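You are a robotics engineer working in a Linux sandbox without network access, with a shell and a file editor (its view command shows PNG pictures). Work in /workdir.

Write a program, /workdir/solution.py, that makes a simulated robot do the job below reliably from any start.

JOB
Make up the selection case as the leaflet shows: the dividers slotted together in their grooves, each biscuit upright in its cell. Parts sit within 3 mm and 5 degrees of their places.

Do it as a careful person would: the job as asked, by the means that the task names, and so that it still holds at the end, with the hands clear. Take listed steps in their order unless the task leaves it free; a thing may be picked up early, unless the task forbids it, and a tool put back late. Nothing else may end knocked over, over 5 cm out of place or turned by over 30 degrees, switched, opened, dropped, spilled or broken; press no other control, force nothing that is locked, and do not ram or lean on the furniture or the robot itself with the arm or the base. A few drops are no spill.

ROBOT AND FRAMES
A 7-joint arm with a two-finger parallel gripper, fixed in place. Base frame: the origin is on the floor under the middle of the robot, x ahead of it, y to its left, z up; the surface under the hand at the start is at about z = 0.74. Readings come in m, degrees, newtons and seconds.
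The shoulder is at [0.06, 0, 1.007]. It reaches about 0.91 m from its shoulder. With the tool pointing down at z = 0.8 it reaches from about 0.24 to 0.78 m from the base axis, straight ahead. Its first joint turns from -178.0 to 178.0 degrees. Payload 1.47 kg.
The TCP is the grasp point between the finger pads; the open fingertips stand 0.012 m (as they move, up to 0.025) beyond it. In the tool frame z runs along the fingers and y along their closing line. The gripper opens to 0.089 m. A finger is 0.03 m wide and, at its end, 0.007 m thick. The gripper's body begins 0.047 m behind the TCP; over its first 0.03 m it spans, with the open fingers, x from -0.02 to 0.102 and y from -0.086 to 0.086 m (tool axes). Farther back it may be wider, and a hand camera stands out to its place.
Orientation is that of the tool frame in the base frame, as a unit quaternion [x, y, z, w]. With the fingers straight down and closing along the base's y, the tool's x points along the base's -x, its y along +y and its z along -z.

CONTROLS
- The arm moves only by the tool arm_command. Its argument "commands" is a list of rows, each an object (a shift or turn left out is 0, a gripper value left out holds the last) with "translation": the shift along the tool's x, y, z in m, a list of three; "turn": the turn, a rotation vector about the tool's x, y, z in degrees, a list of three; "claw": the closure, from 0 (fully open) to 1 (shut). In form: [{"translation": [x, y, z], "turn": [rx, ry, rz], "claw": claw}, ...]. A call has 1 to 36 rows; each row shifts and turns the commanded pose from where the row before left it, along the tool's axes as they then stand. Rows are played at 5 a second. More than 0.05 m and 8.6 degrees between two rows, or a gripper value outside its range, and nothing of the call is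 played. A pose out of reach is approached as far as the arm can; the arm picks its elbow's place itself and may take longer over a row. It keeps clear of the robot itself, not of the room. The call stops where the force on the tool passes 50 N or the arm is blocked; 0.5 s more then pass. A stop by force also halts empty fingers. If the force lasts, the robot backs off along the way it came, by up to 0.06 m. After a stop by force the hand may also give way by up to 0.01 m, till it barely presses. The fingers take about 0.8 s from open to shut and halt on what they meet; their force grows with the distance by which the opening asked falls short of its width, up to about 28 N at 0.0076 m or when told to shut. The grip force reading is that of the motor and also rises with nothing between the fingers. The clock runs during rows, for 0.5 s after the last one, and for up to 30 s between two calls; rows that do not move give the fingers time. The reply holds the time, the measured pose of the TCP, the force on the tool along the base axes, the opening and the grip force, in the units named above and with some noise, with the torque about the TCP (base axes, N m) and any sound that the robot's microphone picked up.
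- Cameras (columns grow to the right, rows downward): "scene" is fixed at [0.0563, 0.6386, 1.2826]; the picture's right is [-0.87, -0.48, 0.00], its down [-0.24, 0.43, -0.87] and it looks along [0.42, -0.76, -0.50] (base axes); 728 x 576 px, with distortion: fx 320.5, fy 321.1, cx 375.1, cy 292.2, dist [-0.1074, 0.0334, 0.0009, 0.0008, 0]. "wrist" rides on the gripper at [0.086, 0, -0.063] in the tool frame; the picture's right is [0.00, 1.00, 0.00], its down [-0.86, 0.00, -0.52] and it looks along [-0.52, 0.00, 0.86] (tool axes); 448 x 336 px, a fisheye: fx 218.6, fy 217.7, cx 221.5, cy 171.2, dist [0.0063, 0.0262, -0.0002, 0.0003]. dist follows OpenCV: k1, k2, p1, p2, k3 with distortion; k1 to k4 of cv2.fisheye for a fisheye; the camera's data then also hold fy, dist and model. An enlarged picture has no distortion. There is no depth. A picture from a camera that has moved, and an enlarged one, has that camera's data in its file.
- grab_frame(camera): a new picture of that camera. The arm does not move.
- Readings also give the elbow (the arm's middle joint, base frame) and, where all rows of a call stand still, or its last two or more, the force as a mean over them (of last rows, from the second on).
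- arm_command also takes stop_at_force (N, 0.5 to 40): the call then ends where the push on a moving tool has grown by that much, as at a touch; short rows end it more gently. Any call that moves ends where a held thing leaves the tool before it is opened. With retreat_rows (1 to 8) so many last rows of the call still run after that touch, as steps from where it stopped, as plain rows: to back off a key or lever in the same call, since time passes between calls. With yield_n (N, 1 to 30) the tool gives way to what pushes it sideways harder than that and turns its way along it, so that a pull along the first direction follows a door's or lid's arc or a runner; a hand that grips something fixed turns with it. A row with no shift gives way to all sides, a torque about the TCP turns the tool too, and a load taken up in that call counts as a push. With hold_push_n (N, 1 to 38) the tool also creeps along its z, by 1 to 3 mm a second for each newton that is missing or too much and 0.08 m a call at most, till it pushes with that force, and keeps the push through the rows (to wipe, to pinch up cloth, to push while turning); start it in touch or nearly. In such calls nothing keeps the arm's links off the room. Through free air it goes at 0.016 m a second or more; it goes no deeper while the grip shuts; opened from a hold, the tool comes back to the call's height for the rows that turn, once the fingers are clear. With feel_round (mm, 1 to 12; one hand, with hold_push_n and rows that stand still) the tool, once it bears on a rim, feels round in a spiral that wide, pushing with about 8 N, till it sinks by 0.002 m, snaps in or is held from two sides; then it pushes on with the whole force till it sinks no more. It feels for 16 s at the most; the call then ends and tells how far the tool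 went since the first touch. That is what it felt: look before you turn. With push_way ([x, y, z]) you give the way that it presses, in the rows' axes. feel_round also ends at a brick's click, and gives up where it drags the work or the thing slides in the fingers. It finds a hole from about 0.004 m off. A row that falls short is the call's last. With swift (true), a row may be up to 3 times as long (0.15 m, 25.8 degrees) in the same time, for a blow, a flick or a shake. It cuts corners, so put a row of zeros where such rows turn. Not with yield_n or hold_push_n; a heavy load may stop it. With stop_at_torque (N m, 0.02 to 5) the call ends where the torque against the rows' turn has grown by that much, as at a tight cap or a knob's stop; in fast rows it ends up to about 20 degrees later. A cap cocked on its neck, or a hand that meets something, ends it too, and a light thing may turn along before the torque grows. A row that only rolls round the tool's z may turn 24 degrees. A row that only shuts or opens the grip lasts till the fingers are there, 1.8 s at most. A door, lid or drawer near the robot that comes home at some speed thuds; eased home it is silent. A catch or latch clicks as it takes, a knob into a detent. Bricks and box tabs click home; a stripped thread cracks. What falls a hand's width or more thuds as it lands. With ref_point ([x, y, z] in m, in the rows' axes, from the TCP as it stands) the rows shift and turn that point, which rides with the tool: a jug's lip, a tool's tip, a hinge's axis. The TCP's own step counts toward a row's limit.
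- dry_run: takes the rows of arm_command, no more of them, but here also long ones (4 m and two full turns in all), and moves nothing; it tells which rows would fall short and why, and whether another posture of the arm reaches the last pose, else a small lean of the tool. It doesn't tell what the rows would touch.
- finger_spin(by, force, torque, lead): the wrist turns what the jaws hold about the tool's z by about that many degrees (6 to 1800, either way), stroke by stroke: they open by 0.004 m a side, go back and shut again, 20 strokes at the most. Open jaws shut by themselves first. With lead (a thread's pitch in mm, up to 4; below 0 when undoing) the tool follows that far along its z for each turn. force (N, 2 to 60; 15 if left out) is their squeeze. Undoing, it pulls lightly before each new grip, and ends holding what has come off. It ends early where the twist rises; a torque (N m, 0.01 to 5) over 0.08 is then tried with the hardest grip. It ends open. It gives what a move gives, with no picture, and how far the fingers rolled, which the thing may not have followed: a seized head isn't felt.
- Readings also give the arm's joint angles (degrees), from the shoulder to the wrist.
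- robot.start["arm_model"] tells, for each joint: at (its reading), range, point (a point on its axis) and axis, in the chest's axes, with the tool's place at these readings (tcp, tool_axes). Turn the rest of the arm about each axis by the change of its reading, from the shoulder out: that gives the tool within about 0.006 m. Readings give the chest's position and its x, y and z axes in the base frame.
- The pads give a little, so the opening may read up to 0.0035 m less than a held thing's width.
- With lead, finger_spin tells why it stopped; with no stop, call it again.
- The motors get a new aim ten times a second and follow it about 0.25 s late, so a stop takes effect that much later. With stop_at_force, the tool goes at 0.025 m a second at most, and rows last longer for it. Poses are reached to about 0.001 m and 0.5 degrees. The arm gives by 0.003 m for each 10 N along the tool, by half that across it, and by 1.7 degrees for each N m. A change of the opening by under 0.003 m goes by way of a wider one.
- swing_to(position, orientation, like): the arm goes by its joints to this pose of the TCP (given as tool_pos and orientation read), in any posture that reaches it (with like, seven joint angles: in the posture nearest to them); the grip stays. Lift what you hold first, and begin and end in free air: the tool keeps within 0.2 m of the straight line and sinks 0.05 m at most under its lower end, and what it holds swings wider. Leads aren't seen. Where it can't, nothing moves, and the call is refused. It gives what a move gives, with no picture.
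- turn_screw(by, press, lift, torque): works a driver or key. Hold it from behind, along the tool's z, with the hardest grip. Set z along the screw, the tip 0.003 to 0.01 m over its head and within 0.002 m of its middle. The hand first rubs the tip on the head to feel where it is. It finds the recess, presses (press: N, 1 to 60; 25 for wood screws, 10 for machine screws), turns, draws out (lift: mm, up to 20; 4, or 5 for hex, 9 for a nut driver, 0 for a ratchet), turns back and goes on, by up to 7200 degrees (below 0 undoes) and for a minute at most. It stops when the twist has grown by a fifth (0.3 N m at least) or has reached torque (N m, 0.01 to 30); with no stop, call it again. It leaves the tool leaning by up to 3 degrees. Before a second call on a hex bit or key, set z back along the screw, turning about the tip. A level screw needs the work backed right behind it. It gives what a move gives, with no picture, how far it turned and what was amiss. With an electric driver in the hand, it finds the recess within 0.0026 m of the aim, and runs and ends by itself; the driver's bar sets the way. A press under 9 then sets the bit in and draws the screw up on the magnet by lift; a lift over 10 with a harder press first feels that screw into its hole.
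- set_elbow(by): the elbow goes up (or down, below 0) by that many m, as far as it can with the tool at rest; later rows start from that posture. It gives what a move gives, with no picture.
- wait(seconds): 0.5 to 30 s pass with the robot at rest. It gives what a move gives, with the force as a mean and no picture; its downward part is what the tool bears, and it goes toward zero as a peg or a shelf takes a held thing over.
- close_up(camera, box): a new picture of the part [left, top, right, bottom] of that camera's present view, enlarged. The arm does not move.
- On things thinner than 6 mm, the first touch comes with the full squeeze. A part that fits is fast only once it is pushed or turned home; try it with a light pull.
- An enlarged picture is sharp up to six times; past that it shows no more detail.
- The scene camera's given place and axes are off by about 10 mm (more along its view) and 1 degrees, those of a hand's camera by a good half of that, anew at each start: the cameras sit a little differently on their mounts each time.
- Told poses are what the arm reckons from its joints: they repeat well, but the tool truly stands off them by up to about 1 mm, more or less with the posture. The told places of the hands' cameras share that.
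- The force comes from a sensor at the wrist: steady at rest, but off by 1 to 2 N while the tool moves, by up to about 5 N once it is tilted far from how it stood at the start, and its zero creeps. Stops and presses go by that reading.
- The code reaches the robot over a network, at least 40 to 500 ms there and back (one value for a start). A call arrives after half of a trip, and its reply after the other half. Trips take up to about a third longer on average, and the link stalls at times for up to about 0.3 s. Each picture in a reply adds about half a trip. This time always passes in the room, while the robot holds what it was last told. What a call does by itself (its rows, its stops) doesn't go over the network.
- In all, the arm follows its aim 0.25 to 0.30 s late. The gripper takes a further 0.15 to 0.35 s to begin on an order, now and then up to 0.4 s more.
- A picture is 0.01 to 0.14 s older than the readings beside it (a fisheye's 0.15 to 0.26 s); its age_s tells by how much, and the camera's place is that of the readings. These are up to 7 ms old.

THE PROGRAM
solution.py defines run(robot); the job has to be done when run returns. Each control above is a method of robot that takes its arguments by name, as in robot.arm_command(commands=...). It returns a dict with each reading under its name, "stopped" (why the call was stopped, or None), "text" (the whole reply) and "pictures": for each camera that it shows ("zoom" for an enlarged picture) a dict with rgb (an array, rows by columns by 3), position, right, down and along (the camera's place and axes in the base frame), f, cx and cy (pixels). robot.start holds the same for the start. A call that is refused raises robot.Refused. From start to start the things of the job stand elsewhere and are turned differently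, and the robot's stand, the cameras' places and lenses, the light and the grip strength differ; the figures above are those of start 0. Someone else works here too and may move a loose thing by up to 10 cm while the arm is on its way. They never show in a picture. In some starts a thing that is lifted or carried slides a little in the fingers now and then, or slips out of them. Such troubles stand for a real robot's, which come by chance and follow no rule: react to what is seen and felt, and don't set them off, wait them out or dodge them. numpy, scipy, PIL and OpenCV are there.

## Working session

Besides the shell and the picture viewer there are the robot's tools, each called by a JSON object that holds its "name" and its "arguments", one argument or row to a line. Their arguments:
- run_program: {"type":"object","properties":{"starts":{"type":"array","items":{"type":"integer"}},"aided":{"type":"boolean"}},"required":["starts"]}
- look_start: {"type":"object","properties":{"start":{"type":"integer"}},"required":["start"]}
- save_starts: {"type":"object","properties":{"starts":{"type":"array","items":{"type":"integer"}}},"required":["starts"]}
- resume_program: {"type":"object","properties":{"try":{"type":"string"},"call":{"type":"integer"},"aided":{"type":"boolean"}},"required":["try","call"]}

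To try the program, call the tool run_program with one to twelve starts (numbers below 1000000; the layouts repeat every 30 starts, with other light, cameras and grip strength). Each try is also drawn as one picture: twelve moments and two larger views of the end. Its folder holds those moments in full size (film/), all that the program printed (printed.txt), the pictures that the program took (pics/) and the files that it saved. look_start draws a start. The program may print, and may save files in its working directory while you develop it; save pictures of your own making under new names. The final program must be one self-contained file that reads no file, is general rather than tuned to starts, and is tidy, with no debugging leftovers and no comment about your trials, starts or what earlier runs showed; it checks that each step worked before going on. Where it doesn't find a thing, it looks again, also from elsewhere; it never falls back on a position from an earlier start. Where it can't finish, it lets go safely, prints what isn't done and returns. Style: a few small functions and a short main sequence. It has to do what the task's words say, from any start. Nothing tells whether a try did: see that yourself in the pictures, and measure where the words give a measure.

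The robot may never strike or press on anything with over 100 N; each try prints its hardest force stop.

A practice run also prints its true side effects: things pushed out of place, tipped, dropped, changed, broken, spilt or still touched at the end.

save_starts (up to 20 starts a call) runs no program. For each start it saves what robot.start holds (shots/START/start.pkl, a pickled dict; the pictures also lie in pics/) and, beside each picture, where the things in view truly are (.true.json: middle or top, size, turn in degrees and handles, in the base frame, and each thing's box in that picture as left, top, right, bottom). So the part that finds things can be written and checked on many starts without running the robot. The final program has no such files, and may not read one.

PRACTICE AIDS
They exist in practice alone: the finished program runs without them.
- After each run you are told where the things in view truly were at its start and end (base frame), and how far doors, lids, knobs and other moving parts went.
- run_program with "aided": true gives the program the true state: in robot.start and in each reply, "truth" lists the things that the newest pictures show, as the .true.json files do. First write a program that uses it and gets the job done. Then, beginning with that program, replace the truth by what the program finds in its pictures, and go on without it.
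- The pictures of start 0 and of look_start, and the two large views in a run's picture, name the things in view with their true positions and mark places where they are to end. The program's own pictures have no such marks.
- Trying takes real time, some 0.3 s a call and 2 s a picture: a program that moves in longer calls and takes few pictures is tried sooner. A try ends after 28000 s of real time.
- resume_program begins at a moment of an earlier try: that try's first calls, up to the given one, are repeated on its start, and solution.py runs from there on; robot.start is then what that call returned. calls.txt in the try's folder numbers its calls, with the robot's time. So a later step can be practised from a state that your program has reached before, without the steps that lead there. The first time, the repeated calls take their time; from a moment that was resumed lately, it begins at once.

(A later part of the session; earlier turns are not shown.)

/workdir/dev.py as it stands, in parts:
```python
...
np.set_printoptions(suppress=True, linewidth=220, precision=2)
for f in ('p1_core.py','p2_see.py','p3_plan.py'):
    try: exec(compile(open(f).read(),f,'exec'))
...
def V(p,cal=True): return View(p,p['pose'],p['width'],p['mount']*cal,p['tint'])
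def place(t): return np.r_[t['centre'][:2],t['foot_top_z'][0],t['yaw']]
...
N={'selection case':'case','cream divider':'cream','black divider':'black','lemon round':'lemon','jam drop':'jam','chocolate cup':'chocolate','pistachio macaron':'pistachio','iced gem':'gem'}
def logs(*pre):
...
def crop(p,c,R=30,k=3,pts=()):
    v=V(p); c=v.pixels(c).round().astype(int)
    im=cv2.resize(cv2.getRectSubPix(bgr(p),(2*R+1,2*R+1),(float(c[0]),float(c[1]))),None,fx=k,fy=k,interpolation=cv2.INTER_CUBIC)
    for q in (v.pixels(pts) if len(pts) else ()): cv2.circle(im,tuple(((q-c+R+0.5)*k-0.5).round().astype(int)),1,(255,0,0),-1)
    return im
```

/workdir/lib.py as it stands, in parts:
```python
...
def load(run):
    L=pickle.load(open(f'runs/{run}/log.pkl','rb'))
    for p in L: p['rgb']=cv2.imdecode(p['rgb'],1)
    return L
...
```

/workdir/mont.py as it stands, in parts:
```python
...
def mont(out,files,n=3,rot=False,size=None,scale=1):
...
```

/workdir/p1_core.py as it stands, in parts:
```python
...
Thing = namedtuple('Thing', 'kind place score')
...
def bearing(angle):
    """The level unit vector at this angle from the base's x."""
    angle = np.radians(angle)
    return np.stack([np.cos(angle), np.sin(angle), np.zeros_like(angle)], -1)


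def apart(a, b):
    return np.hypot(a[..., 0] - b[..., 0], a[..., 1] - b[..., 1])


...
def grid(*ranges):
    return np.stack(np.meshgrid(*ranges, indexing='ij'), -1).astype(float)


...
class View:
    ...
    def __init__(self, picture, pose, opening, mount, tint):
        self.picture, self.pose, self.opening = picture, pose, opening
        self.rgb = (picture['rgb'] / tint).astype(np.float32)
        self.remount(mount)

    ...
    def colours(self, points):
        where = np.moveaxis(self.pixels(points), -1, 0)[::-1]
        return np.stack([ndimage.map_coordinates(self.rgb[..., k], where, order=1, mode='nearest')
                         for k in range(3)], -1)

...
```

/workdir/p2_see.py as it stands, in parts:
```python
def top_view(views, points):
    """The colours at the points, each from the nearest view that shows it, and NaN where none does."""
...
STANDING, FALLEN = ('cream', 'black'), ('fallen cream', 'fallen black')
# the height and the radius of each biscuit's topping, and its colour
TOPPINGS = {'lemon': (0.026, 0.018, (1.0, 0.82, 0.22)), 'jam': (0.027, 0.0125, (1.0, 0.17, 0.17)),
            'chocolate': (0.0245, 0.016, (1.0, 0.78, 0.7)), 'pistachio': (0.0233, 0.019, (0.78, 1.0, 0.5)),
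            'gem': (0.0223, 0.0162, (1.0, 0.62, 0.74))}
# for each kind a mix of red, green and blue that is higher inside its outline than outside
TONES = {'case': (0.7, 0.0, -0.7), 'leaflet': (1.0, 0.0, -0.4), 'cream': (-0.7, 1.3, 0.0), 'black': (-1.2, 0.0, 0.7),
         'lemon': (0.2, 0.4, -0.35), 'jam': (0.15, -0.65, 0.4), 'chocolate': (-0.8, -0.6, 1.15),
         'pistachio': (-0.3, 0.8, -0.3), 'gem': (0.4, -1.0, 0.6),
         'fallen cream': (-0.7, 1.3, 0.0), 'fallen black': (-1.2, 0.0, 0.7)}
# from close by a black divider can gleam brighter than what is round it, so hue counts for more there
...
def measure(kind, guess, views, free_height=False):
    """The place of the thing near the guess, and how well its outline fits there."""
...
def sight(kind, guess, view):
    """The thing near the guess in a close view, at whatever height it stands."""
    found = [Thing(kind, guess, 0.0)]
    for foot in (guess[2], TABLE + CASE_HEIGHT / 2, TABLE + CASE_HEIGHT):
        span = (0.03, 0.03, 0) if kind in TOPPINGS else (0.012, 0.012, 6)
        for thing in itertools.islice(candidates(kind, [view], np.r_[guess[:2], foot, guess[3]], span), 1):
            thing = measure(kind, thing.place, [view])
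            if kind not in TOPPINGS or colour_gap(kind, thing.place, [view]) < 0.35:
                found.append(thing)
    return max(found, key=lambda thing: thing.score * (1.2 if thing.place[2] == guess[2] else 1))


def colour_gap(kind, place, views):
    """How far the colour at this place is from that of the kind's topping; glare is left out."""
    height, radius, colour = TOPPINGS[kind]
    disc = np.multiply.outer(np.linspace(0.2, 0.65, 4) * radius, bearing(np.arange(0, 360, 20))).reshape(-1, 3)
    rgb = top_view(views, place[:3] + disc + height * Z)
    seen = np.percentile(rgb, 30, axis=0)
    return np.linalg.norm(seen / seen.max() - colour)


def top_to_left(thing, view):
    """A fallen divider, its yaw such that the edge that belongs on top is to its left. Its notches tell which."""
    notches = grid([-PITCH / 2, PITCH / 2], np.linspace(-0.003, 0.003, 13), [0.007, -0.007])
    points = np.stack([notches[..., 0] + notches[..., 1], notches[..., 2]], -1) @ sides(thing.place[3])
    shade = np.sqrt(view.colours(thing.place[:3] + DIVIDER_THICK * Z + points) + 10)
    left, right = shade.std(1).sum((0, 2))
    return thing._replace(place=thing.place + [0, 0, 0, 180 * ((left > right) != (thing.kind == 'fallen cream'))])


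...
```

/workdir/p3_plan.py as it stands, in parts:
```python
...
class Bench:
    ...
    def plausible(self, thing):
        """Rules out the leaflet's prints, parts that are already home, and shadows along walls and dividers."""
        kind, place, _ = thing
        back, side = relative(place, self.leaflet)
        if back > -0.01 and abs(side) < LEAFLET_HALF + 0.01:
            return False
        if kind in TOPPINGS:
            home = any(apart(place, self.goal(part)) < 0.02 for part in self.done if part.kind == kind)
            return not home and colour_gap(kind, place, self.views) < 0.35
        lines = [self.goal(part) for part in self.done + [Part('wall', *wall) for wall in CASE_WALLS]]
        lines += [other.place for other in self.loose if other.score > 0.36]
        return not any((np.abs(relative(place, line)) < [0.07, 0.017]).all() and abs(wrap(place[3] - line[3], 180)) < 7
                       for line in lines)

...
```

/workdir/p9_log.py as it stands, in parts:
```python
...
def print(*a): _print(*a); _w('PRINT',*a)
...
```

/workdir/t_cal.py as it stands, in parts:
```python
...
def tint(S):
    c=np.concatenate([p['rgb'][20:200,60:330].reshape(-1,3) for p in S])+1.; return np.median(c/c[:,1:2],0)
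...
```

```bash
cd /workdir
for r in 61 66 75; do grep STROKE runs/013_start$r/trace.txt | sed 's/ *[0-9.]* STROKE//; s/joints.*//; s/ tilt//; s/short/s/; s/moved//' | sort -s -k1,1 | cut -c1-85; done
```

```text
 gem 0 0 -> 82 w 0.0397 s 7.2  [ 3. -2.] [0.733, 0.793] 
 gem 1 82 -> 180 w 0.0391 s 17.0  [-15.  -2.] [0.744, 0.771] 
 gem 2 180 -> 82 w 0.0391 s 8.7  [-5.  0.] [0.733, 0.793] 
 gem 3 82 -> 0 w 0.0391 s 15.2  [-7.  1.] [0.744, 0.771] 
 jam 0 0 -> 180 w 0.04 s 4.2  [-110.   -2.] [0.74, 0.767] 
 jam 1 180 -> 82 w 0.0391 s 9.3  [-3.  0.] [0.729, 0.789] 
 jam 2 82 -> 0 w 0.0391 s 21.8  [-8. -1.] [0.74, 0.767] 
 jam 3 0 -> 82 w 0.0391 s 14.8  [0. 0.] [0.729, 0.789] 
 lemon 0 0 -> 82 w 0.0391 s 6.4  [ 7. -2.] [0.729, 0.789] 
 lemon 1 the fingers did not get hold of it
 lemon 2 the fingers did not get hold of it
 lemon 3 the fingers did not get hold of it
 pistachio 0 0 -> 82 w 0.0391 s 6.4  [ 2. -5.] [0.738, 0.789] 
 pistachio 1 82 -> 180 w 0.0391 s 11.9  [-9. -5.] [0.744, 0.771] 
 pistachio 2 180 -> 82 w 0.0383 s 9.8  [-4. -3.] [0.738, 0.789] 
 pistachio 3 82 -> 9 w 0.0383 s 11.8  [-6.  3.] [0.743, 0.777] 
 chocolate 0 0 -> 82 w 0.0384 s 7.5  [ 4. -1.] [0.734, 0.785] 
 chocolate 1 the arm fell s of its aim
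 chocolate 2 the fingers did not get hold of it
 chocolate 3 the fingers did not get hold of it
 gem 0 0 -> 82 w 0.0389 s 6.6  [4. 0.] [0.734, 0.785] 
 gem 1 82 -> 180 w 0.0384 s 12.5  [-11.  -1.] [0.74, 0.767] 
 gem 2 180 -> 82 w 0.0384 s 8.0  [-4. -1.] [0.734, 0.785] 
 gem 3 82 -> 0 w 0.0384 s 11.9  [-5.  0.] [0.74, 0.767] 
 jam 0 the fingers did not get hold of it
 jam 1 0 -> 82 w 0.0389 s 7.2  [3. 0.] [0.733, 0.793] 
 jam 2 82 -> 180 w 0.0389 s 16.7  [-13.  -1.] [0.744, 0.771] 
 jam 3 180 -> 82 w 0.0389 s 7.5  [-4.  0.] [0.733, 0.793] 
 pistachio 0 0 -> 82 w 0.0389 s 8.1  [ 3. -3.] [0.733, 0.793] 
 pistachio 1 82 -> 180 w 0.0379 s 17.6  [-14.  -3.] [0.744, 0.771] 
 pistachio 2 180 -> 82 w 0.0384 s 8.5  [-4. -2.] [0.733, 0.793] 
 pistachio 3 82 -> 0 w 0.0379 s 15.4  [-6.  0.] [0.744, 0.771] 
 chocolate 0 0 -> 82 w 0.0399 s 8.6  [ 4. -2.] [0.729, 0.789] 
 chocolate 1 82 -> 180 w 0.0391 s 17.0  [-14.   0.] [0.74, 0.767] 
 chocolate 2 180 -> 82 w 0.0391 s 8.8  [-5.  1.] [0.729, 0.789] 
 chocolate 3 82 -> 17 w 0.0391 s 21.5  [-4.  0.] [0.737, 0.78] 
 gem 0 0 -> 82 w 0.0395 s 7.7  [ 4. -2.] [0.729, 0.789] 
 gem 1 the arm fell s of its aim
 gem 2 0 -> 82 w 0.0391 s 7.9  [2. 1.] [0.738, 0.789] 
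 gem 3 82 -> 175 w 0.0391 s 11.7  [-5.  0.] [0.743, 0.774] 
 jam 0 0 -> 82 w 0.0391 s 6.1  [3. 1.] [0.734, 0.785] 
 jam 1 82 -> 180 w 0.0391 s 10.2  [-13.   0.] [0.74, 0.767] 
 jam 2 180 -> 82 w 0.0391 s 8.8  [-4.  0.] [0.734, 0.785] 
 jam 3 82 -> 0 w 0.0391 s 10.0  [-7.  0.] [0.74, 0.767] 
 lemon 0 the fingers did not get hold of it
 lemon 1 0 -> 82 w 0.0391 s 7.9  [3. 0.] [0.738, 0.789] 
 lemon 2 the fingers did not get hold of it
 lemon 3 the fingers did not get hold of it
 pistachio 0 0 -> 82 w 0.0395 s 8.9  [4. 2.] [0.738, 0.789] 
 pistachio 1 82 -> 180 w 0.0391 s 9.9  [-13.   0.] [0.744, 0.771] 
 pistachio 2 180 -> 105 w 0.0391 s 8.6  [6. 1.] [0.738, 0.791] 
 pistachio 3 105 -> 0 w 0.0391 s 12.8  [-15.   0.] [0.744, 0.771] 
```

```bash
cd /workdir && cat > t_x.py <<'E'
from dev import *
D=logs('013'); ims=[]
for k in TOPPINGS:
    for want in (180,90):
        row=[]
        for L in D.values():
            for a,b in zip(L,L[1:]):
                if a['tag']=='/lookout' and a['part'][0]==k:
                    T=min((t for t in a['truth'] if N.get(t['name'])==k),key=lambda t:apart(place(t),b['pose']))
                    if abs(T['tilt']-want)<30: row+=[crop(p,np.array(T['centre']),44,1.5) for p in (a,b)]
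        ims+=(row[:2]+row[-4:]+[np.zeros((133,133,3),np.uint8)]*6)[:6]
mont('pics/m.png',ims,12)
E
python3 t_x.py
```

```text
(no output)
```

View /workdir/pics/m.png

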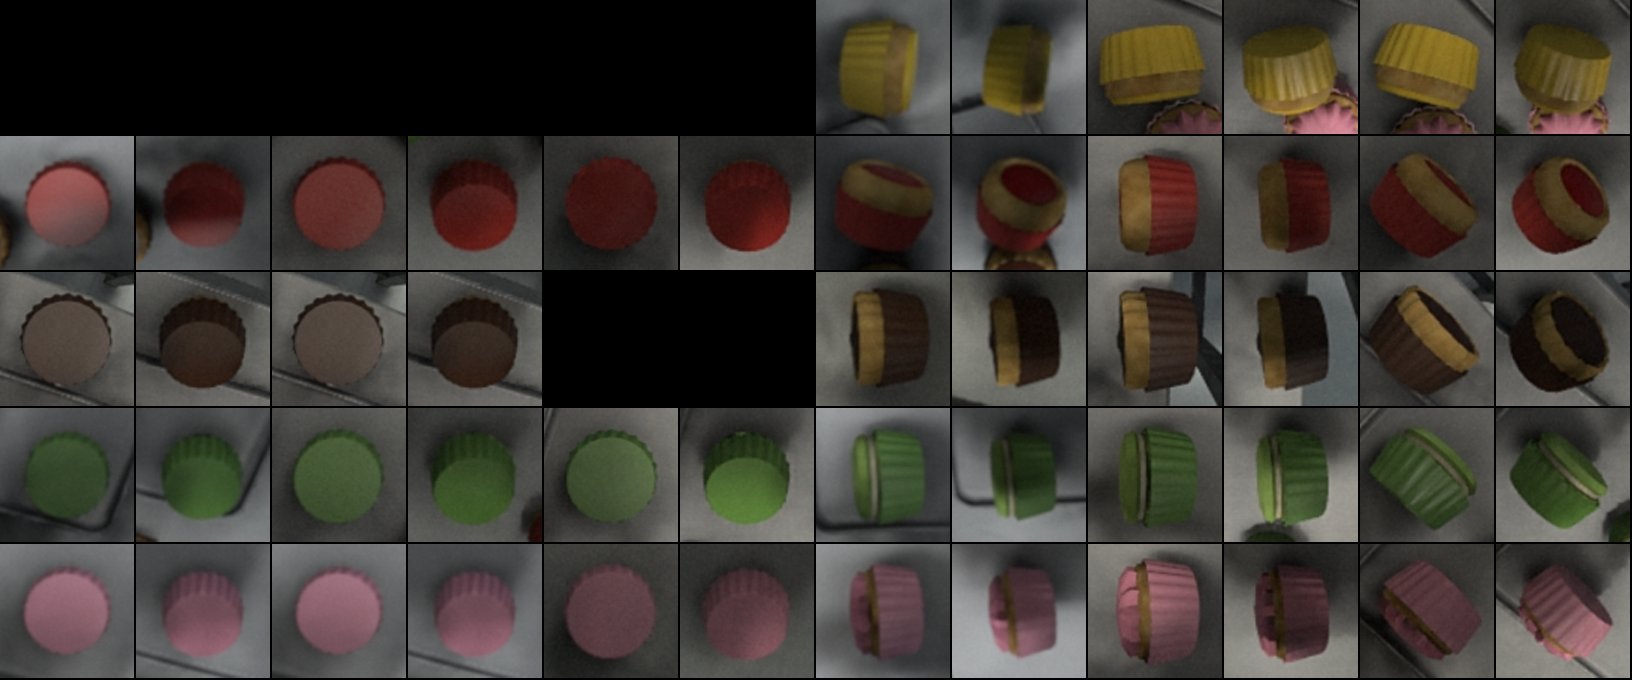

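```bash
cd /workdir && grep -h SHORT runs/013*/trace.txt | cut -c1-330 | head -3; cat > t_col2.py <<'E'
from dev import *
def hs(rgb):
    c=(rgb@np.exp(2j*np.pi*np.arange(3)/3))/(rgb.max(-1)+1); return c
rows=pickle.load(open('col2.pkl','rb'))
for k in TOPPINGS:
  for tag in 'sc':
    R=[hs(r[3][:5]) for r in rows if r[2]==k and r[1]==tag]
    h=[np.degrees(np.angle(c.mean())) for c in R]; s=[np.percentile(abs(c),90) for c in R]
    print(k,tag,len(R),'hue',np.percentile(h,[0,2,50,98,100]).round(),'sat',np.percentile(s,[0,2,50,98,100]))
D=logs('013','012_start37'); disc=np.multiply.outer(np.linspace(0.002,0.008,5),bearing(np.arange(0,360,15)))
for k in TOPPINGS:
    o=[]
    for L in D.values():
        for p in L:
            for T in p['truth']:
                if N.get(T['name'])==k and T['tilt']>170 and apart(place(T),V(p).eye)<0.12:
                    c=hs(top_view([V(p)],T['centre']+disc+0.0135*Z))
                    if np.isfinite(c).all(): o.append((np.degrees(np.angle(c.mean())),np.median(abs(c))))
    if o: print('cup',k,len(o),np.percentile(o,[0,10,50,90,100],axis=0).T.round(2).tolist())
E
python3 t_col2.py
```

```text
 196.3 SHORT time_s: 196.3
 332.3 SHORT time_s: 332.3
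 333.7 SHORT time_s: 333.7
lemon s 68 hue [42. 43. 49. 59. 81.] sat [0.18 0.35 0.69 0.75 0.75]
lemon c 46 hue [46. 46. 48. 53. 56.] sat [0.54 0.55 0.67 0.74 0.74]
jam s 136 hue [-5. -2. -0.  1.  2.] sat [0.37 0.44 0.83 0.88 0.89]
jam c 57 hue [-2. -2. -1. -0. -0.] sat [0.79 0.8  0.84 0.87 0.87]
chocolate s 138 hue [ 7.  9. 13. 15. 16.] sat [0.1  0.15 0.36 0.58 0.59]
chocolate c 71 hue [ 9. 10. 12. 13. 14.] sat [0.14 0.17 0.31 0.51 0.52]
pistachio s 137 hue [79. 79. 81. 83. 84.] sat [0.4  0.4  0.42 0.44 0.44]
pistachio c 42 hue [79. 79. 81. 83. 84.] sat [0.41 0.41 0.43 0.45 0.46]
gem s 138 hue [-50. -21. -16. -14. -13.] sat [0.14 0.25 0.32 0.35 0.35]
gem c 54 hue [-20. -18. -16. -14. -14.] sat [0.27 0.28 0.33 0.35 0.35]
cup jam 17 [[1.72, 1.85, 2.21, 2.55, 2.62], [0.38, 0.46, 0.55, 0.69, 0.7]]
cup chocolate 5 [[15.66, 15.98, 16.5, 17.71, 18.44], [0.14, 0.14, 0.16, 0.26, 0.32]]
cup pistachio 15 [[93.19, 93.78, 94.51, 96.42, 96.93], [0.27, 0.29, 0.36, 0.43, 0.44]]
cup gem 11 [[-17.2, -16.93, -14.85, -13.28, -13.19], [0.2, 0.26, 0.27, 0.3, 0.3]]/workdir/t_col2.py:3: RuntimeWarning: invalid value encountered in divide
  c=(rgb@np.exp(2j*np.pi*np.arange(3)/3))/(rgb.max(-1)+1); return c
```

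```bash
cd /workdir && grep -h -A12 SHORT runs/013_start66/trace.txt | head -14 | cut -c1-200 | tail -n 9; python3 - <<'E'
def sub(f,a,b):
    s=open(f).read(); assert s.count(a)>=1,(f,a); open(f,'w').write(s.replace(a,b,1))
def between(f,a,b,new):
    s=open(f).read(); i=s.index(a); j=s.index(b,i); open(f,'w').write(s[:i]+new+s[j:])
open('ed.py','w').write('''def sub(f,a,b):
    s=open(f).read(); assert s.count(a)>=1,(f,a); open(f,'w').write(s.replace(a,b,1))
def between(f,a,b,new):
    s=open(f).read(); i=s.index(a); j=s.index(b,i) if b else len(s); open(f,'w').write(s[:i]+new+s[j:])
''')
f='p2_see.py'
between(f,"# the height and the radius","# for each kind a mix",'''# for each biscuit the height and the radius of its topping, and the range of hues that it shows
TOPPINGS = {'lemon': (0.026, 0.018, 40, 68), 'jam': (0.027, 0.0125, -7, 5), 'chocolate': (0.0245, 0.016, 5, 19),
            'pistachio': (0.0233, 0.019, 72, 88), 'gem': (0.0223, 0.0162, -60, -8)}
CUP_HUES = {'tumbled lemon': 51, 'tumbled jam': 1, 'tumbled chocolate': 15, 'tumbled pistachio': 95, 'tumbled gem': -16}
DOUGH_HUE = 37
''')
sub(f,"'cream': (-0.7, 1.3, 0.0)","'cream': (-1.0, 1.8, -0.35)"); sub(f,"'fallen cream': (-0.7, 1.3, 0.0)","'fallen cream': (-1.0, 1.8, -0.35)")
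between(f,"def colour_gap","def top_to_left",'''def chroma(rgb):
    """Colours as complex numbers: the size is the saturation and the angle the hue, which glare leaves alone."""
    rgb = np.nan_to_num(rgb)
    return rgb @ np.exp(2j * np.pi * np.arange(3) / 3) / (rgb.max(-1) + 1)


def has_topping(kind, place, views):
    height, radius, low, high = TOPPINGS[kind]
    disc = np.multiply.outer(np.linspace(0.2, 0.6, 4) * radius, bearing(np.arange(0, 360, 20)))
    colour = chroma(top_view(views, place[:3] + disc + height * Z)).mean()
    return low < np.angle(colour, deg=True) < high and abs(colour) > 0.06


def dough_gap(thing, view):
    """How near the colour under a biscuit's top comes to that of dough: 0 if it is that, 1 if it is the cup's."""
    x, y, _ = view.eye - thing.place[:3]
    front = 0.019 * bearing(np.degrees(np.arctan2(y, x)) + np.arange(-30, 31, 3))
    band = thing.place[:3] + front + np.multiply.outer(np.arange(0.015, 0.025, 0.0005), [Z])
    hues = np.angle(chroma(view.colours(band)).mean(1), deg=True)
    return np.min((hues - DOUGH_HUE) / (CUP_HUES['tumbled ' + thing.kind] - DOUGH_HUE))


def cups(kind, views, middle, span):
    """Patches of the colour and size of a tumbled biscuit's paper cup. The yaw is that of its axis if it lies level."""
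    plane = middle[:3] + grid(*(np.arange(-half, half, 0.001) for half in span[:2]), [0.025])[:, :, 0]
    colour = chroma(cv2.blur(top_view(views, plane), (3, 3))) / np.exp(1j * np.radians(CUP_HUES[kind]))
    alike = (np.abs(np.angle(colour, deg=True)) < 7) & (np.abs(colour) > 0.11)
    labels, count = ndimage.label(ndimage.binary_opening(ndimage.binary_closing(alike), iterations=4))
    for label in range(count):
        points = plane[labels == label + 1, :2]
        variances, directions = np.linalg.eigh(np.cov(points.T))
        if 0.0035 ** 2 < variances[0] and 0.007 ** 2 < variances[1] < 0.015 ** 2:
            yield Thing(kind, np.r_[points.mean(0), middle[2], np.degrees(np.arctan2(*directions[::-1, 0]))], 0.2)


''')
sub(f,"colour_gap(kind, thing.place, [view]) < 0.35","has_topping(kind, thing.place, [view])")
sub('p3_plan.py',"colour_gap(kind, place, self.views) < 0.35","has_topping(kind, place, self.views)")
sub('p1_core.py',"self.rgb = (picture['rgb'] / tint).astype(np.float32)","self.rgb = np.minimum(picture['rgb'] / tint, 255 / tint.max()).astype(np.float32)")
E
cat > t_tum.py <<'E'
from dev import *
D=logs('013','012'); out={}
for L in D.values():
    for a,b in zip(L,L[1:]):
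        if not(a['part'] and a['part'][0] in TOPPINGS and a['width']>0.042 and abs(b['width']-a['width'])<0.002 and 0.04<apart(a['pose'],b['pose'])<0.08 and a['tag'] in('/lookout','/install') and b['tag'] in ('/hover','/install')): continue
        k=a['part'][0]
        TT=[[t for t in p['truth'] if N.get(t['name'])==k and apart(place(t),b['pose'])<0.025] for p in (a,b)]
        if not all(TT) or TT[0][0]['centre']!=TT[1][0]['centre']: continue
        T=TT[0][0]; g=np.r_[T['centre'][:2],0.746 if a['width']<0.045 else 0.742,0]; va,vb=V(a),V(b)
        s=sight(k,g,va); m=measure(k,s.place,[va,vb],True); C=list(cups('tumbled '+k,[va],g,(0.05,0.05))); C=min(C,key=lambda c:apart(c.place,g),default=None)
        cls='up' if T['tilt']<10 else 'down' if T['tilt']>160 else 'side'
        out.setdefault((k,cls),[]).append((s.score,m.score,dough_gap(m,vb),apart(C.place,g)*1e3 if C else 99))
for key in sorted(out):
    o=np.array(out[key]); print(key,len(o),*(n+str(np.percentile(o[:,i],[0,50,100]).round(2).tolist()) for i,n in enumerate(('s','m','dough','cup'))))
E
python3 t_tum.py
```

```text
torque: [0.0, -0.15, 0.1]
gripper_width: 0.0379
grasp_force: 15.0
joint angles: [175.5, -89.7, -89.5, 67.3, -116.9, 113.0, 127.1]
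elbow: [0.3559, 0.0291, 1.0091]
out of reach, app [175.5, -89.7, -89.5, 67.3, -116.9, 113.0, 127.1]
 199.4 STROKE chocolate 1 the arm fell short of its aim
 216.8    lower [ 0.2 -2.9  6.2] [0.6, 0.0, 0.5]
 222.1   picked [  0.6693  -0.1778   0.7725 -90.114  -24.8292   0.1409] 0.0379 15.4Traceback (most recent call last):
  File "/workdir/t_tum.py", line 10, in <module>
    s=sight(k,g,va); m=measure(k,s.place,[va,vb],True); C=list(cups('tumbled '+k,[va],g,(0.05,0.05))); C=min(C,key=lambda c:apart(c.place,g),default=None)
  File "p2_see.py", line 146, in sight
    for thing in itertools.islice(candidates(kind, [view], np.r_[guess[:2], foot, guess[3]], span), 1):
                 ~~~~~~~~~~~~~~~~^^^^^^^^^^^^^^^^^^^^^^^^^^^^^^^^^^^^^^^^^^^^^^^^^^^^^^^^^^^^^^^^^^^^^
  File "p2_see.py", line 81, in candidates
    edge = outline(kind, 0)[0]
           ~~~~~~~^^^^^^^^^
  File "p2_see.py", line 47, in outline
    height, radius, _ = TOPPINGS[kind]
    ^^^^^^^^^^^^^^^^^
ValueError: too many values to unpack (expected 3)
```

```bash
cd /workdir && wc -l p1_core.py p2_see.py p3_plan.py p4_job.py p9_log.py && cat p1_core.py
```

```text
  135 p1_core.py
  235 p2_see.py
  301 p3_plan.py
  237 p4_job.py
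   68 p9_log.py
  976 total
"""Makes up the selection case: two cream dividers, two black ones across them, then nine biscuits.

A hand pose is (x, y, z, heading, lean, roll): the TCP, the bearing of the camera's side of the hand, the
tilt of the fingers toward that bearing and their tilt across it. The place of a thing is (x, y, z, yaw),
with z at its foot. Lengths are in metres, angles in degrees.
"""
import contextlib
import itertools
from collections import namedtuple

import cv2
import numpy as np
from scipy import ndimage
from scipy.optimize import least_squares
from scipy.spatial.transform import Rotation

TABLE = 0.74
CASE_HALF, CASE_HEIGHT, CASE_FLOOR, PITCH = 0.1, 0.03, TABLE + 0.006, 0.062
DIVIDER_LENGTH, DIVIDER_THICK, DIVIDER_HEIGHT, RACK_FLOOR = 0.189, 0.004, 0.024, TABLE + 0.008
LEAFLET_HALF, LEAFLET_HEIGHT, LEAFLET_SLANT = 0.21, 0.265, 27
BISCUIT_RADIUS, BISCUIT_HEIGHT = 0.0205, 0.027
BENCH_MIDDLE, BENCH_SPAN = np.array([0.6, 0.1, TABLE, 0.0]), (0.38, 0.54)
OPEN, TRAVEL_HEIGHT, FORBIDDEN, SEEN = 0.089, 0.825, 1000, 0.18
SHOULDER, CAMERA_ON_HAND = np.array([0.06, 0.0, 1.007]), np.array([0.086, 0.0, -0.063])
FINGERS_DOWN = np.diag([1.0, -1.0, -1.0])
Z = np.array([0.0, 0.0, 1.0])

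# The leaflet's steps. Places are in cells from the middle of the case, along its labelled wall and across it.
Part = namedtuple('Part', 'kind along across turn', defaults=[0])
PARTS = [Part('cream', 0, 0.5), Part('cream', 0, -0.5), Part('black', 0.5, 0, 90), Part('black', -0.5, 0, 90),
         Part('lemon', 0, 0), Part('jam', -1, 0), Part('jam', 1, 0), Part('chocolate', 0, 1), Part('chocolate', 0, -1),
         Part('pistachio', -1, 1), Part('pistachio', 1, -1), Part('gem', 1, 1), Part('gem', -1, -1)]
CASE_WALLS = [(0, 1.55, 0), (0, -1.55, 0), (1.55, 0, 90), (-1.55, 0, 90)]
Thing = namedtuple('Thing', 'kind place score')


class Trouble(Exception):
    """A step did not go as it should."""


class OutOfReach(Trouble):
    """No pose of the hand gets to a place."""


class Missing(Trouble):
    """A part is nowhere to be seen."""


# ---------------------------------------------------------------- geometry

def wrap(angle, period=360):
    return (angle + period / 2) % period - period / 2


def bearing(angle):
    """The level unit vector at this angle from the base's x."""
    angle = np.radians(angle)
    return np.stack([np.cos(angle), np.sin(angle), np.zeros_like(angle)], -1)


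def apart(a, b):
    return np.hypot(a[..., 0] - b[..., 0], a[..., 1] - b[..., 1])


def sides(yaw):
    """The level unit vectors along this yaw and across it."""
    return bearing(yaw + np.array([0, 90]))


def relative(points, place):
    """The points' level offsets from the place, along its yaw and across it."""
    return (points[..., :3] - place[:3]) @ sides(place[3]).T


def grid(*ranges):
    return np.stack(np.meshgrid(*ranges, indexing='ij'), -1).astype(float)


def axes(pose):
    """The tool's axes, as columns, for one hand pose or many."""
    angles = np.asarray(pose)[..., [3, 5, 4]] * [1, 1, -1]
    return Rotation.from_euler('ZXY', angles, degrees=True).as_matrix() @ FINGERS_DOWN


def shifted(pose, shift):
    return np.concatenate([pose[..., :3] + shift, pose[..., 3:]], -1)


def fingertip(opening):
    """How far the fingertips stand beyond the TCP; they swing on links."""
    return np.sqrt(0.055 ** 2 - (opening / 2 - 0.009) ** 2) - 0.03


# ---------------------------------------------------------------- pictures

class View:
    """A picture of the wrist camera, read at points of the room."""

    def __init__(self, picture, pose, opening, mount, tint):
        self.picture, self.pose, self.opening = picture, pose, opening
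        self.rgb = np.minimum(picture['rgb'] / tint, 255 / tint.max()).astype(np.float32)
        self.remount(mount)

    def remount(self, mount):
        """Corrects the told camera by a shift and a turn in its own axes."""
        told = np.stack([self.picture[key] for key in ('right', 'down', 'along')], 1)
        self.eye = self.pose[:3] + axes(self.pose) @ CAMERA_ON_HAND + told @ mount[:3]
        self.axes = told @ Rotation.from_rotvec(mount[3:]).as_matrix()

    def pixels(self, points):
        rays = (points - self.eye) @ self.axes
        off_axis = np.hypot(rays[..., :1], rays[..., 1:2]) + 1e-12
        angle = np.arctan2(off_axis, rays[..., 2:])
        flat = rays[..., :2] / off_axis * angle * np.polyval([*self.picture['dist'][::-1], 1], angle ** 2)
        return flat * [self.picture['f'], self.picture['fy']] + [self.picture['cx'], self.picture['cy']]

    def colours(self, points):
        where = np.moveaxis(self.pixels(points), -1, 0)[::-1]
        return np.stack([ndimage.map_coordinates(self.rgb[..., k], where, order=1, mode='nearest')
                         for k in range(3)], -1)

    def shows(self, points):
        """Which of the points are in the picture and not behind the hand."""
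        half = np.array(self.rgb.shape[1::-1]) / 2
        offset = self.pixels(points) - half
        shown = (np.abs(offset) < half - 3).all(-1) & (np.linalg.norm(offset, axis=-1) < 1.04 * half[0])
        tool = axes(self.pose)
        eye, rays = (self.eye - self.pose[:3]) @ tool, (points - self.eye) @ tool
        slope = rays / np.maximum(-rays[..., :1], 1e-6)
        shown &= eye[2] + slope[..., 2] * (eye[0] - 0.04) > -0.044
        for face in (0.016, 0.008, 0.0, -0.008, -0.016):
            hit = eye + slope * (eye[0] - face)
            up, out = fingertip(self.opening) - hit[..., 2], np.abs(hit[..., 1]) - self.opening / 2
            shown &= (up < -0.003) | (out < -0.003) | (out > np.interp(up, [0, 0.03, 0.06], [0.01, 0.02, 0.06]))
        return shown
```

```bash
cd /workdir && cat p2_see.py
```

```text
def top_view(views, points):
    """The colours at the points, each from the nearest view that shows it, and NaN where none does."""
    distance = np.array([np.where(view.shows(points), apart(points, view.eye), np.inf) for view in views])
    rgb = np.full(points.shape, np.nan, np.float32)
    for view, own in zip(views, (distance == distance.min(0)) & np.isfinite(distance)):
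        rgb[own] = view.colours(points[own])
    return rgb


# ---------------------------------------------------------------- finding and measuring things

STANDING, FALLEN = ('cream', 'black'), ('fallen cream', 'fallen black')
# for each biscuit the height and the radius of its topping, and the range of hues that it shows
TOPPINGS = {'lemon': (0.026, 0.018, 40, 68), 'jam': (0.027, 0.0125, -7, 5), 'chocolate': (0.0245, 0.016, 5, 19),
            'pistachio': (0.0233, 0.019, 72, 88), 'gem': (0.0223, 0.0162, -60, -8)}
CUP_HUES = {'tumbled lemon': 51, 'tumbled jam': 1, 'tumbled chocolate': 15, 'tumbled pistachio': 95, 'tumbled gem': -16}
DOUGH_HUE = 37
# for each kind a mix of red, green and blue that is higher inside its outline than outside
TONES = {'case': (0.7, 0.0, -0.7), 'leaflet': (1.0, 0.0, -0.4), 'cream': (-1.0, 1.8, -0.35), 'black': (-1.2, 0.0, 0.7),
         'lemon': (0.2, 0.4, -0.35), 'jam': (0.15, -0.65, 0.4), 'chocolate': (-0.8, -0.6, 1.15),
         'pistachio': (-0.3, 0.8, -0.3), 'gem': (0.4, -1.0, 0.6),
         'fallen cream': (-1.0, 1.8, -0.35), 'fallen black': (-1.2, 0.0, 0.7)}
# from close by a black divider can gleam brighter than what is round it, so hue counts for more there
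SHEEN = (-0.3, -0.3, 0.8)
# for the rough search: its step, how far inside and outside the outline it looks, and its step of yaw
SEARCHES = {'case': (0.004, 0.004, 0.006, 3), 'leaflet': (0.004, 0.005, 0.008, 1.5),
            **dict.fromkeys(STANDING, (0.002, 0.002, 0.008, 2)), **dict.fromkeys(FALLEN, (0.003, 0.005, 0.006, 2)),
            **dict.fromkeys(TOPPINGS, (0.0015, 0.004, 0.002, 360))}


def rectangle(length, width, yaw, counts):
    """Points along the ends and sides of a level rectangle about the origin, and their outward normals."""
    points, normals = [], []
    for side in range(4):
        out, half, count = bearing(yaw + 90 * side), np.roll([length, width], side) / 2, counts[side % 2]
        along = (np.arange(count) - (count - 1) / 2) * 2 * (half[1] - 0.001) / count
        points.append(half[0] * out + np.outer(along, np.cross(Z, out)))
        normals.append(np.tile(out, (count, 1)))
    return np.concatenate(points), np.concatenate(normals)


def outline(kind, yaw):
    """The level edge by which a thing is known, with its foot at the origin: points and outward normals."""
    if kind in TOPPINGS:
        height, radius, _ = TOPPINGS[kind]
        normals = bearing(np.arange(0, 360, 5))
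        return radius * normals + height * Z, normals
    if kind == 'leaflet':
        along = np.linspace(-LEAFLET_HALF, LEAFLET_HALF, 211)
        return np.outer(along, bearing(yaw + 90)), np.tile(-bearing(yaw), (len(along), 1))
    if kind == 'case':
        points, normals = rectangle(2 * CASE_HALF, 2 * CASE_HALF, yaw, (24, 24))
        return points + CASE_HEIGHT * Z, normals
    width, height = (DIVIDER_HEIGHT, DIVIDER_THICK) if kind in FALLEN else (DIVIDER_THICK, DIVIDER_HEIGHT)
    points, normals = rectangle(DIVIDER_LENGTH - 0.002, width, yaw, (9, 45))
    return points + height * Z, normals


def tone(kind, rgb):
    return np.sqrt(rgb + 10) @ np.float32(TONES[kind])


def soften(step):
    return step / (1 + np.abs(step))


def match_map(windows, inner, outer):
    """For each window of a map of tones, how evenly the tone falls from its inner to its outer pixels."""
    total = squares = 0
    for a, b in zip(inner, outer):
        step = cv2.patchNaNs(soften(windows[..., a[0], a[1]] - windows[..., b[0], b[1]]))
        total, squares = total + step / len(inner), squares + step * step / len(inner)
    return total - 0.6 * np.sqrt(np.abs(squares - total ** 2))


def candidates(kind, views, middle, span):
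    """The places within the span (x, y, yaw) of the middle that look most like this kind, with their scores."""
    step, inside, outside, turn = SEARCHES[kind]
    edge = outline(kind, 0)[0]
    margin = int((np.linalg.norm(edge[:, :2], axis=1).max() + outside) / step) + 1
    counts = (np.array(span[:2]) / step).astype(int) + margin
    plane = middle[:3] + grid(*(step * np.arange(-count, count + 1) for count in counts), edge[:1, 2])[:, :, 0]
    tones = cv2.GaussianBlur(tone(kind, top_view(views, plane)), (3, 3), 0)
    windows = np.lib.stride_tricks.sliding_window_view(tones, (2 * margin + 1,) * 2)
    plane = plane[margin:-margin, margin:-margin]
    best, best_yaw = np.zeros((2, *plane.shape[:2]))
    for yaw in middle[3] + turn * np.arange(-(span[2] // turn), span[2] // turn + 1):
        points, normals = (part[::3, :2] / step for part in outline(kind, yaw))
        score = match_map(windows, *(np.rint(points + gap * normals).astype(int) + margin for gap in (-inside, outside)))
        best_yaw[score > best] = yaw
        best = np.maximum(best, score)
    while best.max() > 0.1:
        peak = np.unravel_index(best.argmax(), best.shape)
        place = np.r_[plane[peak][:2], middle[2], best_yaw[peak]]
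        yield Thing(kind, place, best[peak])
        best[(np.abs(relative(plane, place)) < [0.025 if kind in TOPPINGS else 0.15, 0.025]).all(-1)] = 0


def contrasts(kind, place, changes, view, gap):
    """For each change to the place, the contrast across those visible points of the outline that it bears on."""
    points, normals = outline(kind, place[3])
    facing = ((view.eye - place[:3] - points) * normals).sum(1) > 0
    if kind == 'black':  # its top and its side show as one
        points[facing, 2] = 0
    if kind == 'case':
        points, normals = np.r_[points, points[facing] * [1, 1, 0]], np.r_[normals, normals[facing]]
    used = view.shows(place[:3] + points) & (np.abs(changes[:, :3] @ normals.T).max(0) > 1e-6)
    turns = Rotation.from_euler('z', -changes[:, 3:], degrees=True).as_matrix()
    inner, outer = ((points + side * normals)[used] @ turns + (place + changes)[:, None, :3] for side in (-gap, gap))
    step = np.sqrt(view.colours(inner) + 10) - np.sqrt(view.colours(outer) + 10)
    return soften(step @ TONES[kind] + (step @ SHEEN + 0.6 * np.abs(step[..., 1]) if kind == 'black' else 0))


def refine(kind, place, views, freedom):
    """Moves the place (along, across, up, round: as far as each is free) to where the outline fits best."""
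    moves = np.eye(4) * [1, 1, 1, 500]
    moves[:2, :3] = sides(place[3])
    rough = [(0.001, 0.0007, 12)] if kind in STANDING + FALLEN else [(0.002, 0.002, 4), (0.0012, 0.0007, 3)]
    for gap, step, count in rough + [(0.0008, 0.0002, 3)]:
        steps = step * np.arange(-count, count + 1)
        changes = grid(*(steps if free else [0] for free in freedom)).reshape(-1, 4) @ moves
        scores = np.concatenate([contrasts(kind, place, changes, view, gap) for view in views], 1)
        if scores.shape[1] < 5:
            return Thing(kind, place, 0.0)
        best = scores.mean(1).argmax()
        place = place + changes[best]
    return Thing(kind, place, scores[best].mean() - 0.6 * scores[best].std())


def measure(kind, guess, views, free_height=False):
    """The place of the thing near the guess, and how well its outline fits there."""
    if kind not in STANDING + FALLEN:
        return refine(kind, guess, views, (1, 1, free_height, kind not in TOPPINGS))
    flanks = refine(kind, guess, views, (0, 1, 0, 1))
    ends = refine(kind, flanks.place, views, (1, 0, free_height, 0))
    return ends._replace(score=min(flanks.score, 2 * ends.score))


def sight(kind, guess, view):
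    """The thing near the guess in a close view, at whatever height it stands."""
    found = [Thing(kind, guess, 0.0)]
    for foot in (guess[2], TABLE + CASE_HEIGHT / 2, TABLE + CASE_HEIGHT):
        span = (0.03, 0.03, 0) if kind in TOPPINGS else (0.012, 0.012, 6)
        for thing in itertools.islice(candidates(kind, [view], np.r_[guess[:2], foot, guess[3]], span), 1):
            thing = measure(kind, thing.place, [view])
            if kind not in TOPPINGS or has_topping(kind, thing.place, [view]):
                found.append(thing)
    return max(found, key=lambda thing: thing.score * (1.2 if thing.place[2] == guess[2] else 1))


def chroma(rgb):
    """Colours as complex numbers: the size is the saturation and the angle the hue, which glare leaves alone."""
    rgb = np.nan_to_num(rgb)
    return rgb @ np.exp(2j * np.pi * np.arange(3) / 3) / (rgb.max(-1) + 1)


def has_topping(kind, place, views):
    height, radius, low, high = TOPPINGS[kind]
    disc = np.multiply.outer(np.linspace(0.2, 0.6, 4) * radius, bearing(np.arange(0, 360, 20)))
    colour = chroma(top_view(views, place[:3] + disc + height * Z)).mean()
    return low < np.angle(colour, deg=True) < high and abs(colour) > 0.06


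def dough_gap(thing, view):
    """How near the colour under a biscuit's top comes to that of dough: 0 if it is that, 1 if it is the cup's."""
    x, y, _ = view.eye - thing.place[:3]
    front = 0.019 * bearing(np.degrees(np.arctan2(y, x)) + np.arange(-30, 31, 3))
    band = thing.place[:3] + front + np.multiply.outer(np.arange(0.015, 0.025, 0.0005), [Z])
    hues = np.angle(chroma(view.colours(band)).mean(1), deg=True)
    return np.min((hues - DOUGH_HUE) / (CUP_HUES['tumbled ' + thing.kind] - DOUGH_HUE))


def cups(kind, views, middle, span):
    """Patches of the colour and size of a tumbled biscuit's paper cup. The yaw is that of its axis if it lies level."""
    plane = middle[:3] + grid(*(np.arange(-half, half, 0.001) for half in span[:2]), [0.025])[:, :, 0]
    colour = chroma(cv2.blur(top_view(views, plane), (3, 3))) / np.exp(1j * np.radians(CUP_HUES[kind]))
    alike = (np.abs(np.angle(colour, deg=True)) < 7) & (np.abs(colour) > 0.11)
    labels, count = ndimage.label(ndimage.binary_opening(ndimage.binary_closing(alike), iterations=4))
    for label in range(count):
        points = plane[labels == label + 1, :2]
        variances, directions = np.linalg.eigh(np.cov(points.T))
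        if 0.0035 ** 2 < variances[0] and 0.007 ** 2 < variances[1] < 0.015 ** 2:
            yield Thing(kind, np.r_[points.mean(0), middle[2], np.degrees(np.arctan2(*directions[::-1, 0]))], 0.2)


def top_to_left(thing, view):
    """A fallen divider, its yaw such that the edge that belongs on top is to its left. Its notches tell which."""
    notches = grid([-PITCH / 2, PITCH / 2], np.linspace(-0.003, 0.003, 13), [0.007, -0.007])
    points = np.stack([notches[..., 0] + notches[..., 1], notches[..., 2]], -1) @ sides(thing.place[3])
    shade = np.sqrt(view.colours(thing.place[:3] + DIVIDER_THICK * Z + points) + 10)
    left, right = shade.std(1).sum((0, 2))
    return thing._replace(place=thing.place + [0, 0, 0, 180 * ((left > right) != (thing.kind == 'fallen cream'))])


def grain_yaw(case, views):
    """The case's yaw, turned so that it runs with the grain of its floor, as its labelled wall does."""
    steps = np.linspace(-0.06, 0.06, 61)
    floor = case[:3] + 0.006 * Z + grid(steps, steps) @ sides(case[3])
    nearest = min(views, key=lambda view: apart(view.eye, case))
    shade = np.log(nearest.colours(floor)[..., 1] + 10)
    stripes = [shade.mean(axis) for axis in (0, 1)]
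    ripple = [np.abs(ndimage.gaussian_filter1d(line, 2, order=2))[5:-5].mean() for line in stripes]
    return case[3] + 90 * np.argmax(ripple)


def rim_sightings(view, case, reach):
    """Points of the case's rim (along, across), the pixels where that edge shows, and its normals there."""
    points, normals = outline('case', case[3])
    points += case[:3]
    steps, step = np.linspace(-reach, reach, 41, retstep=True)
    rgb = view.colours(points[:, None] + steps[:, None] * normals[:, None])
    fall = ndimage.gaussian_filter1d(rgb[..., 2] - rgb[..., 0], max(1, 0.0006 / step), order=1, mode='nearest') / step
    clear = view.shows(points) & (fall.max(1) > 3000) & (((view.eye - points) * normals).sum(1) < 0)
    points, normals, found = points[clear], normals[clear], steps[fall.argmax(1)][clear]
    along = view.pixels(points + 0.001 * np.cross(Z, normals)) - view.pixels(points)
    across = along[:, ::-1] * [1, -1] / np.linalg.norm(along, axis=1, keepdims=True)
    return relative(points, case), view.pixels(points + found[:, None] * normals), across


def calibrate(views, case):
    """How the camera sits on its mount and where the case is, from the case's rim in several views."""
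    def errors(state, sightings):
        middle = np.r_[state[:2], TABLE + CASE_HEIGHT]
        for view, (rim, pixels, across) in zip(views, sightings):
            view.remount(state[3:])
            yield ((view.pixels(middle + rim @ sides(state[2])) - pixels) * across).sum(1)

    state = np.r_[case[[0, 1, 3]], np.zeros(6)]
    for reach in (0.02, 0.008, 0.004, 0.003):
        sightings = [rim_sightings(view, np.r_[state[:2], TABLE, state[2]], reach) for view in views]
        state = least_squares(lambda trial: np.concatenate([*errors(trial, sightings), 30 * trial[3:]]), state,
                              loss='soft_l1', f_scale=0.3, x_scale='jac').x
    return state[3:], np.r_[state[:2], TABLE, state[2]]
```

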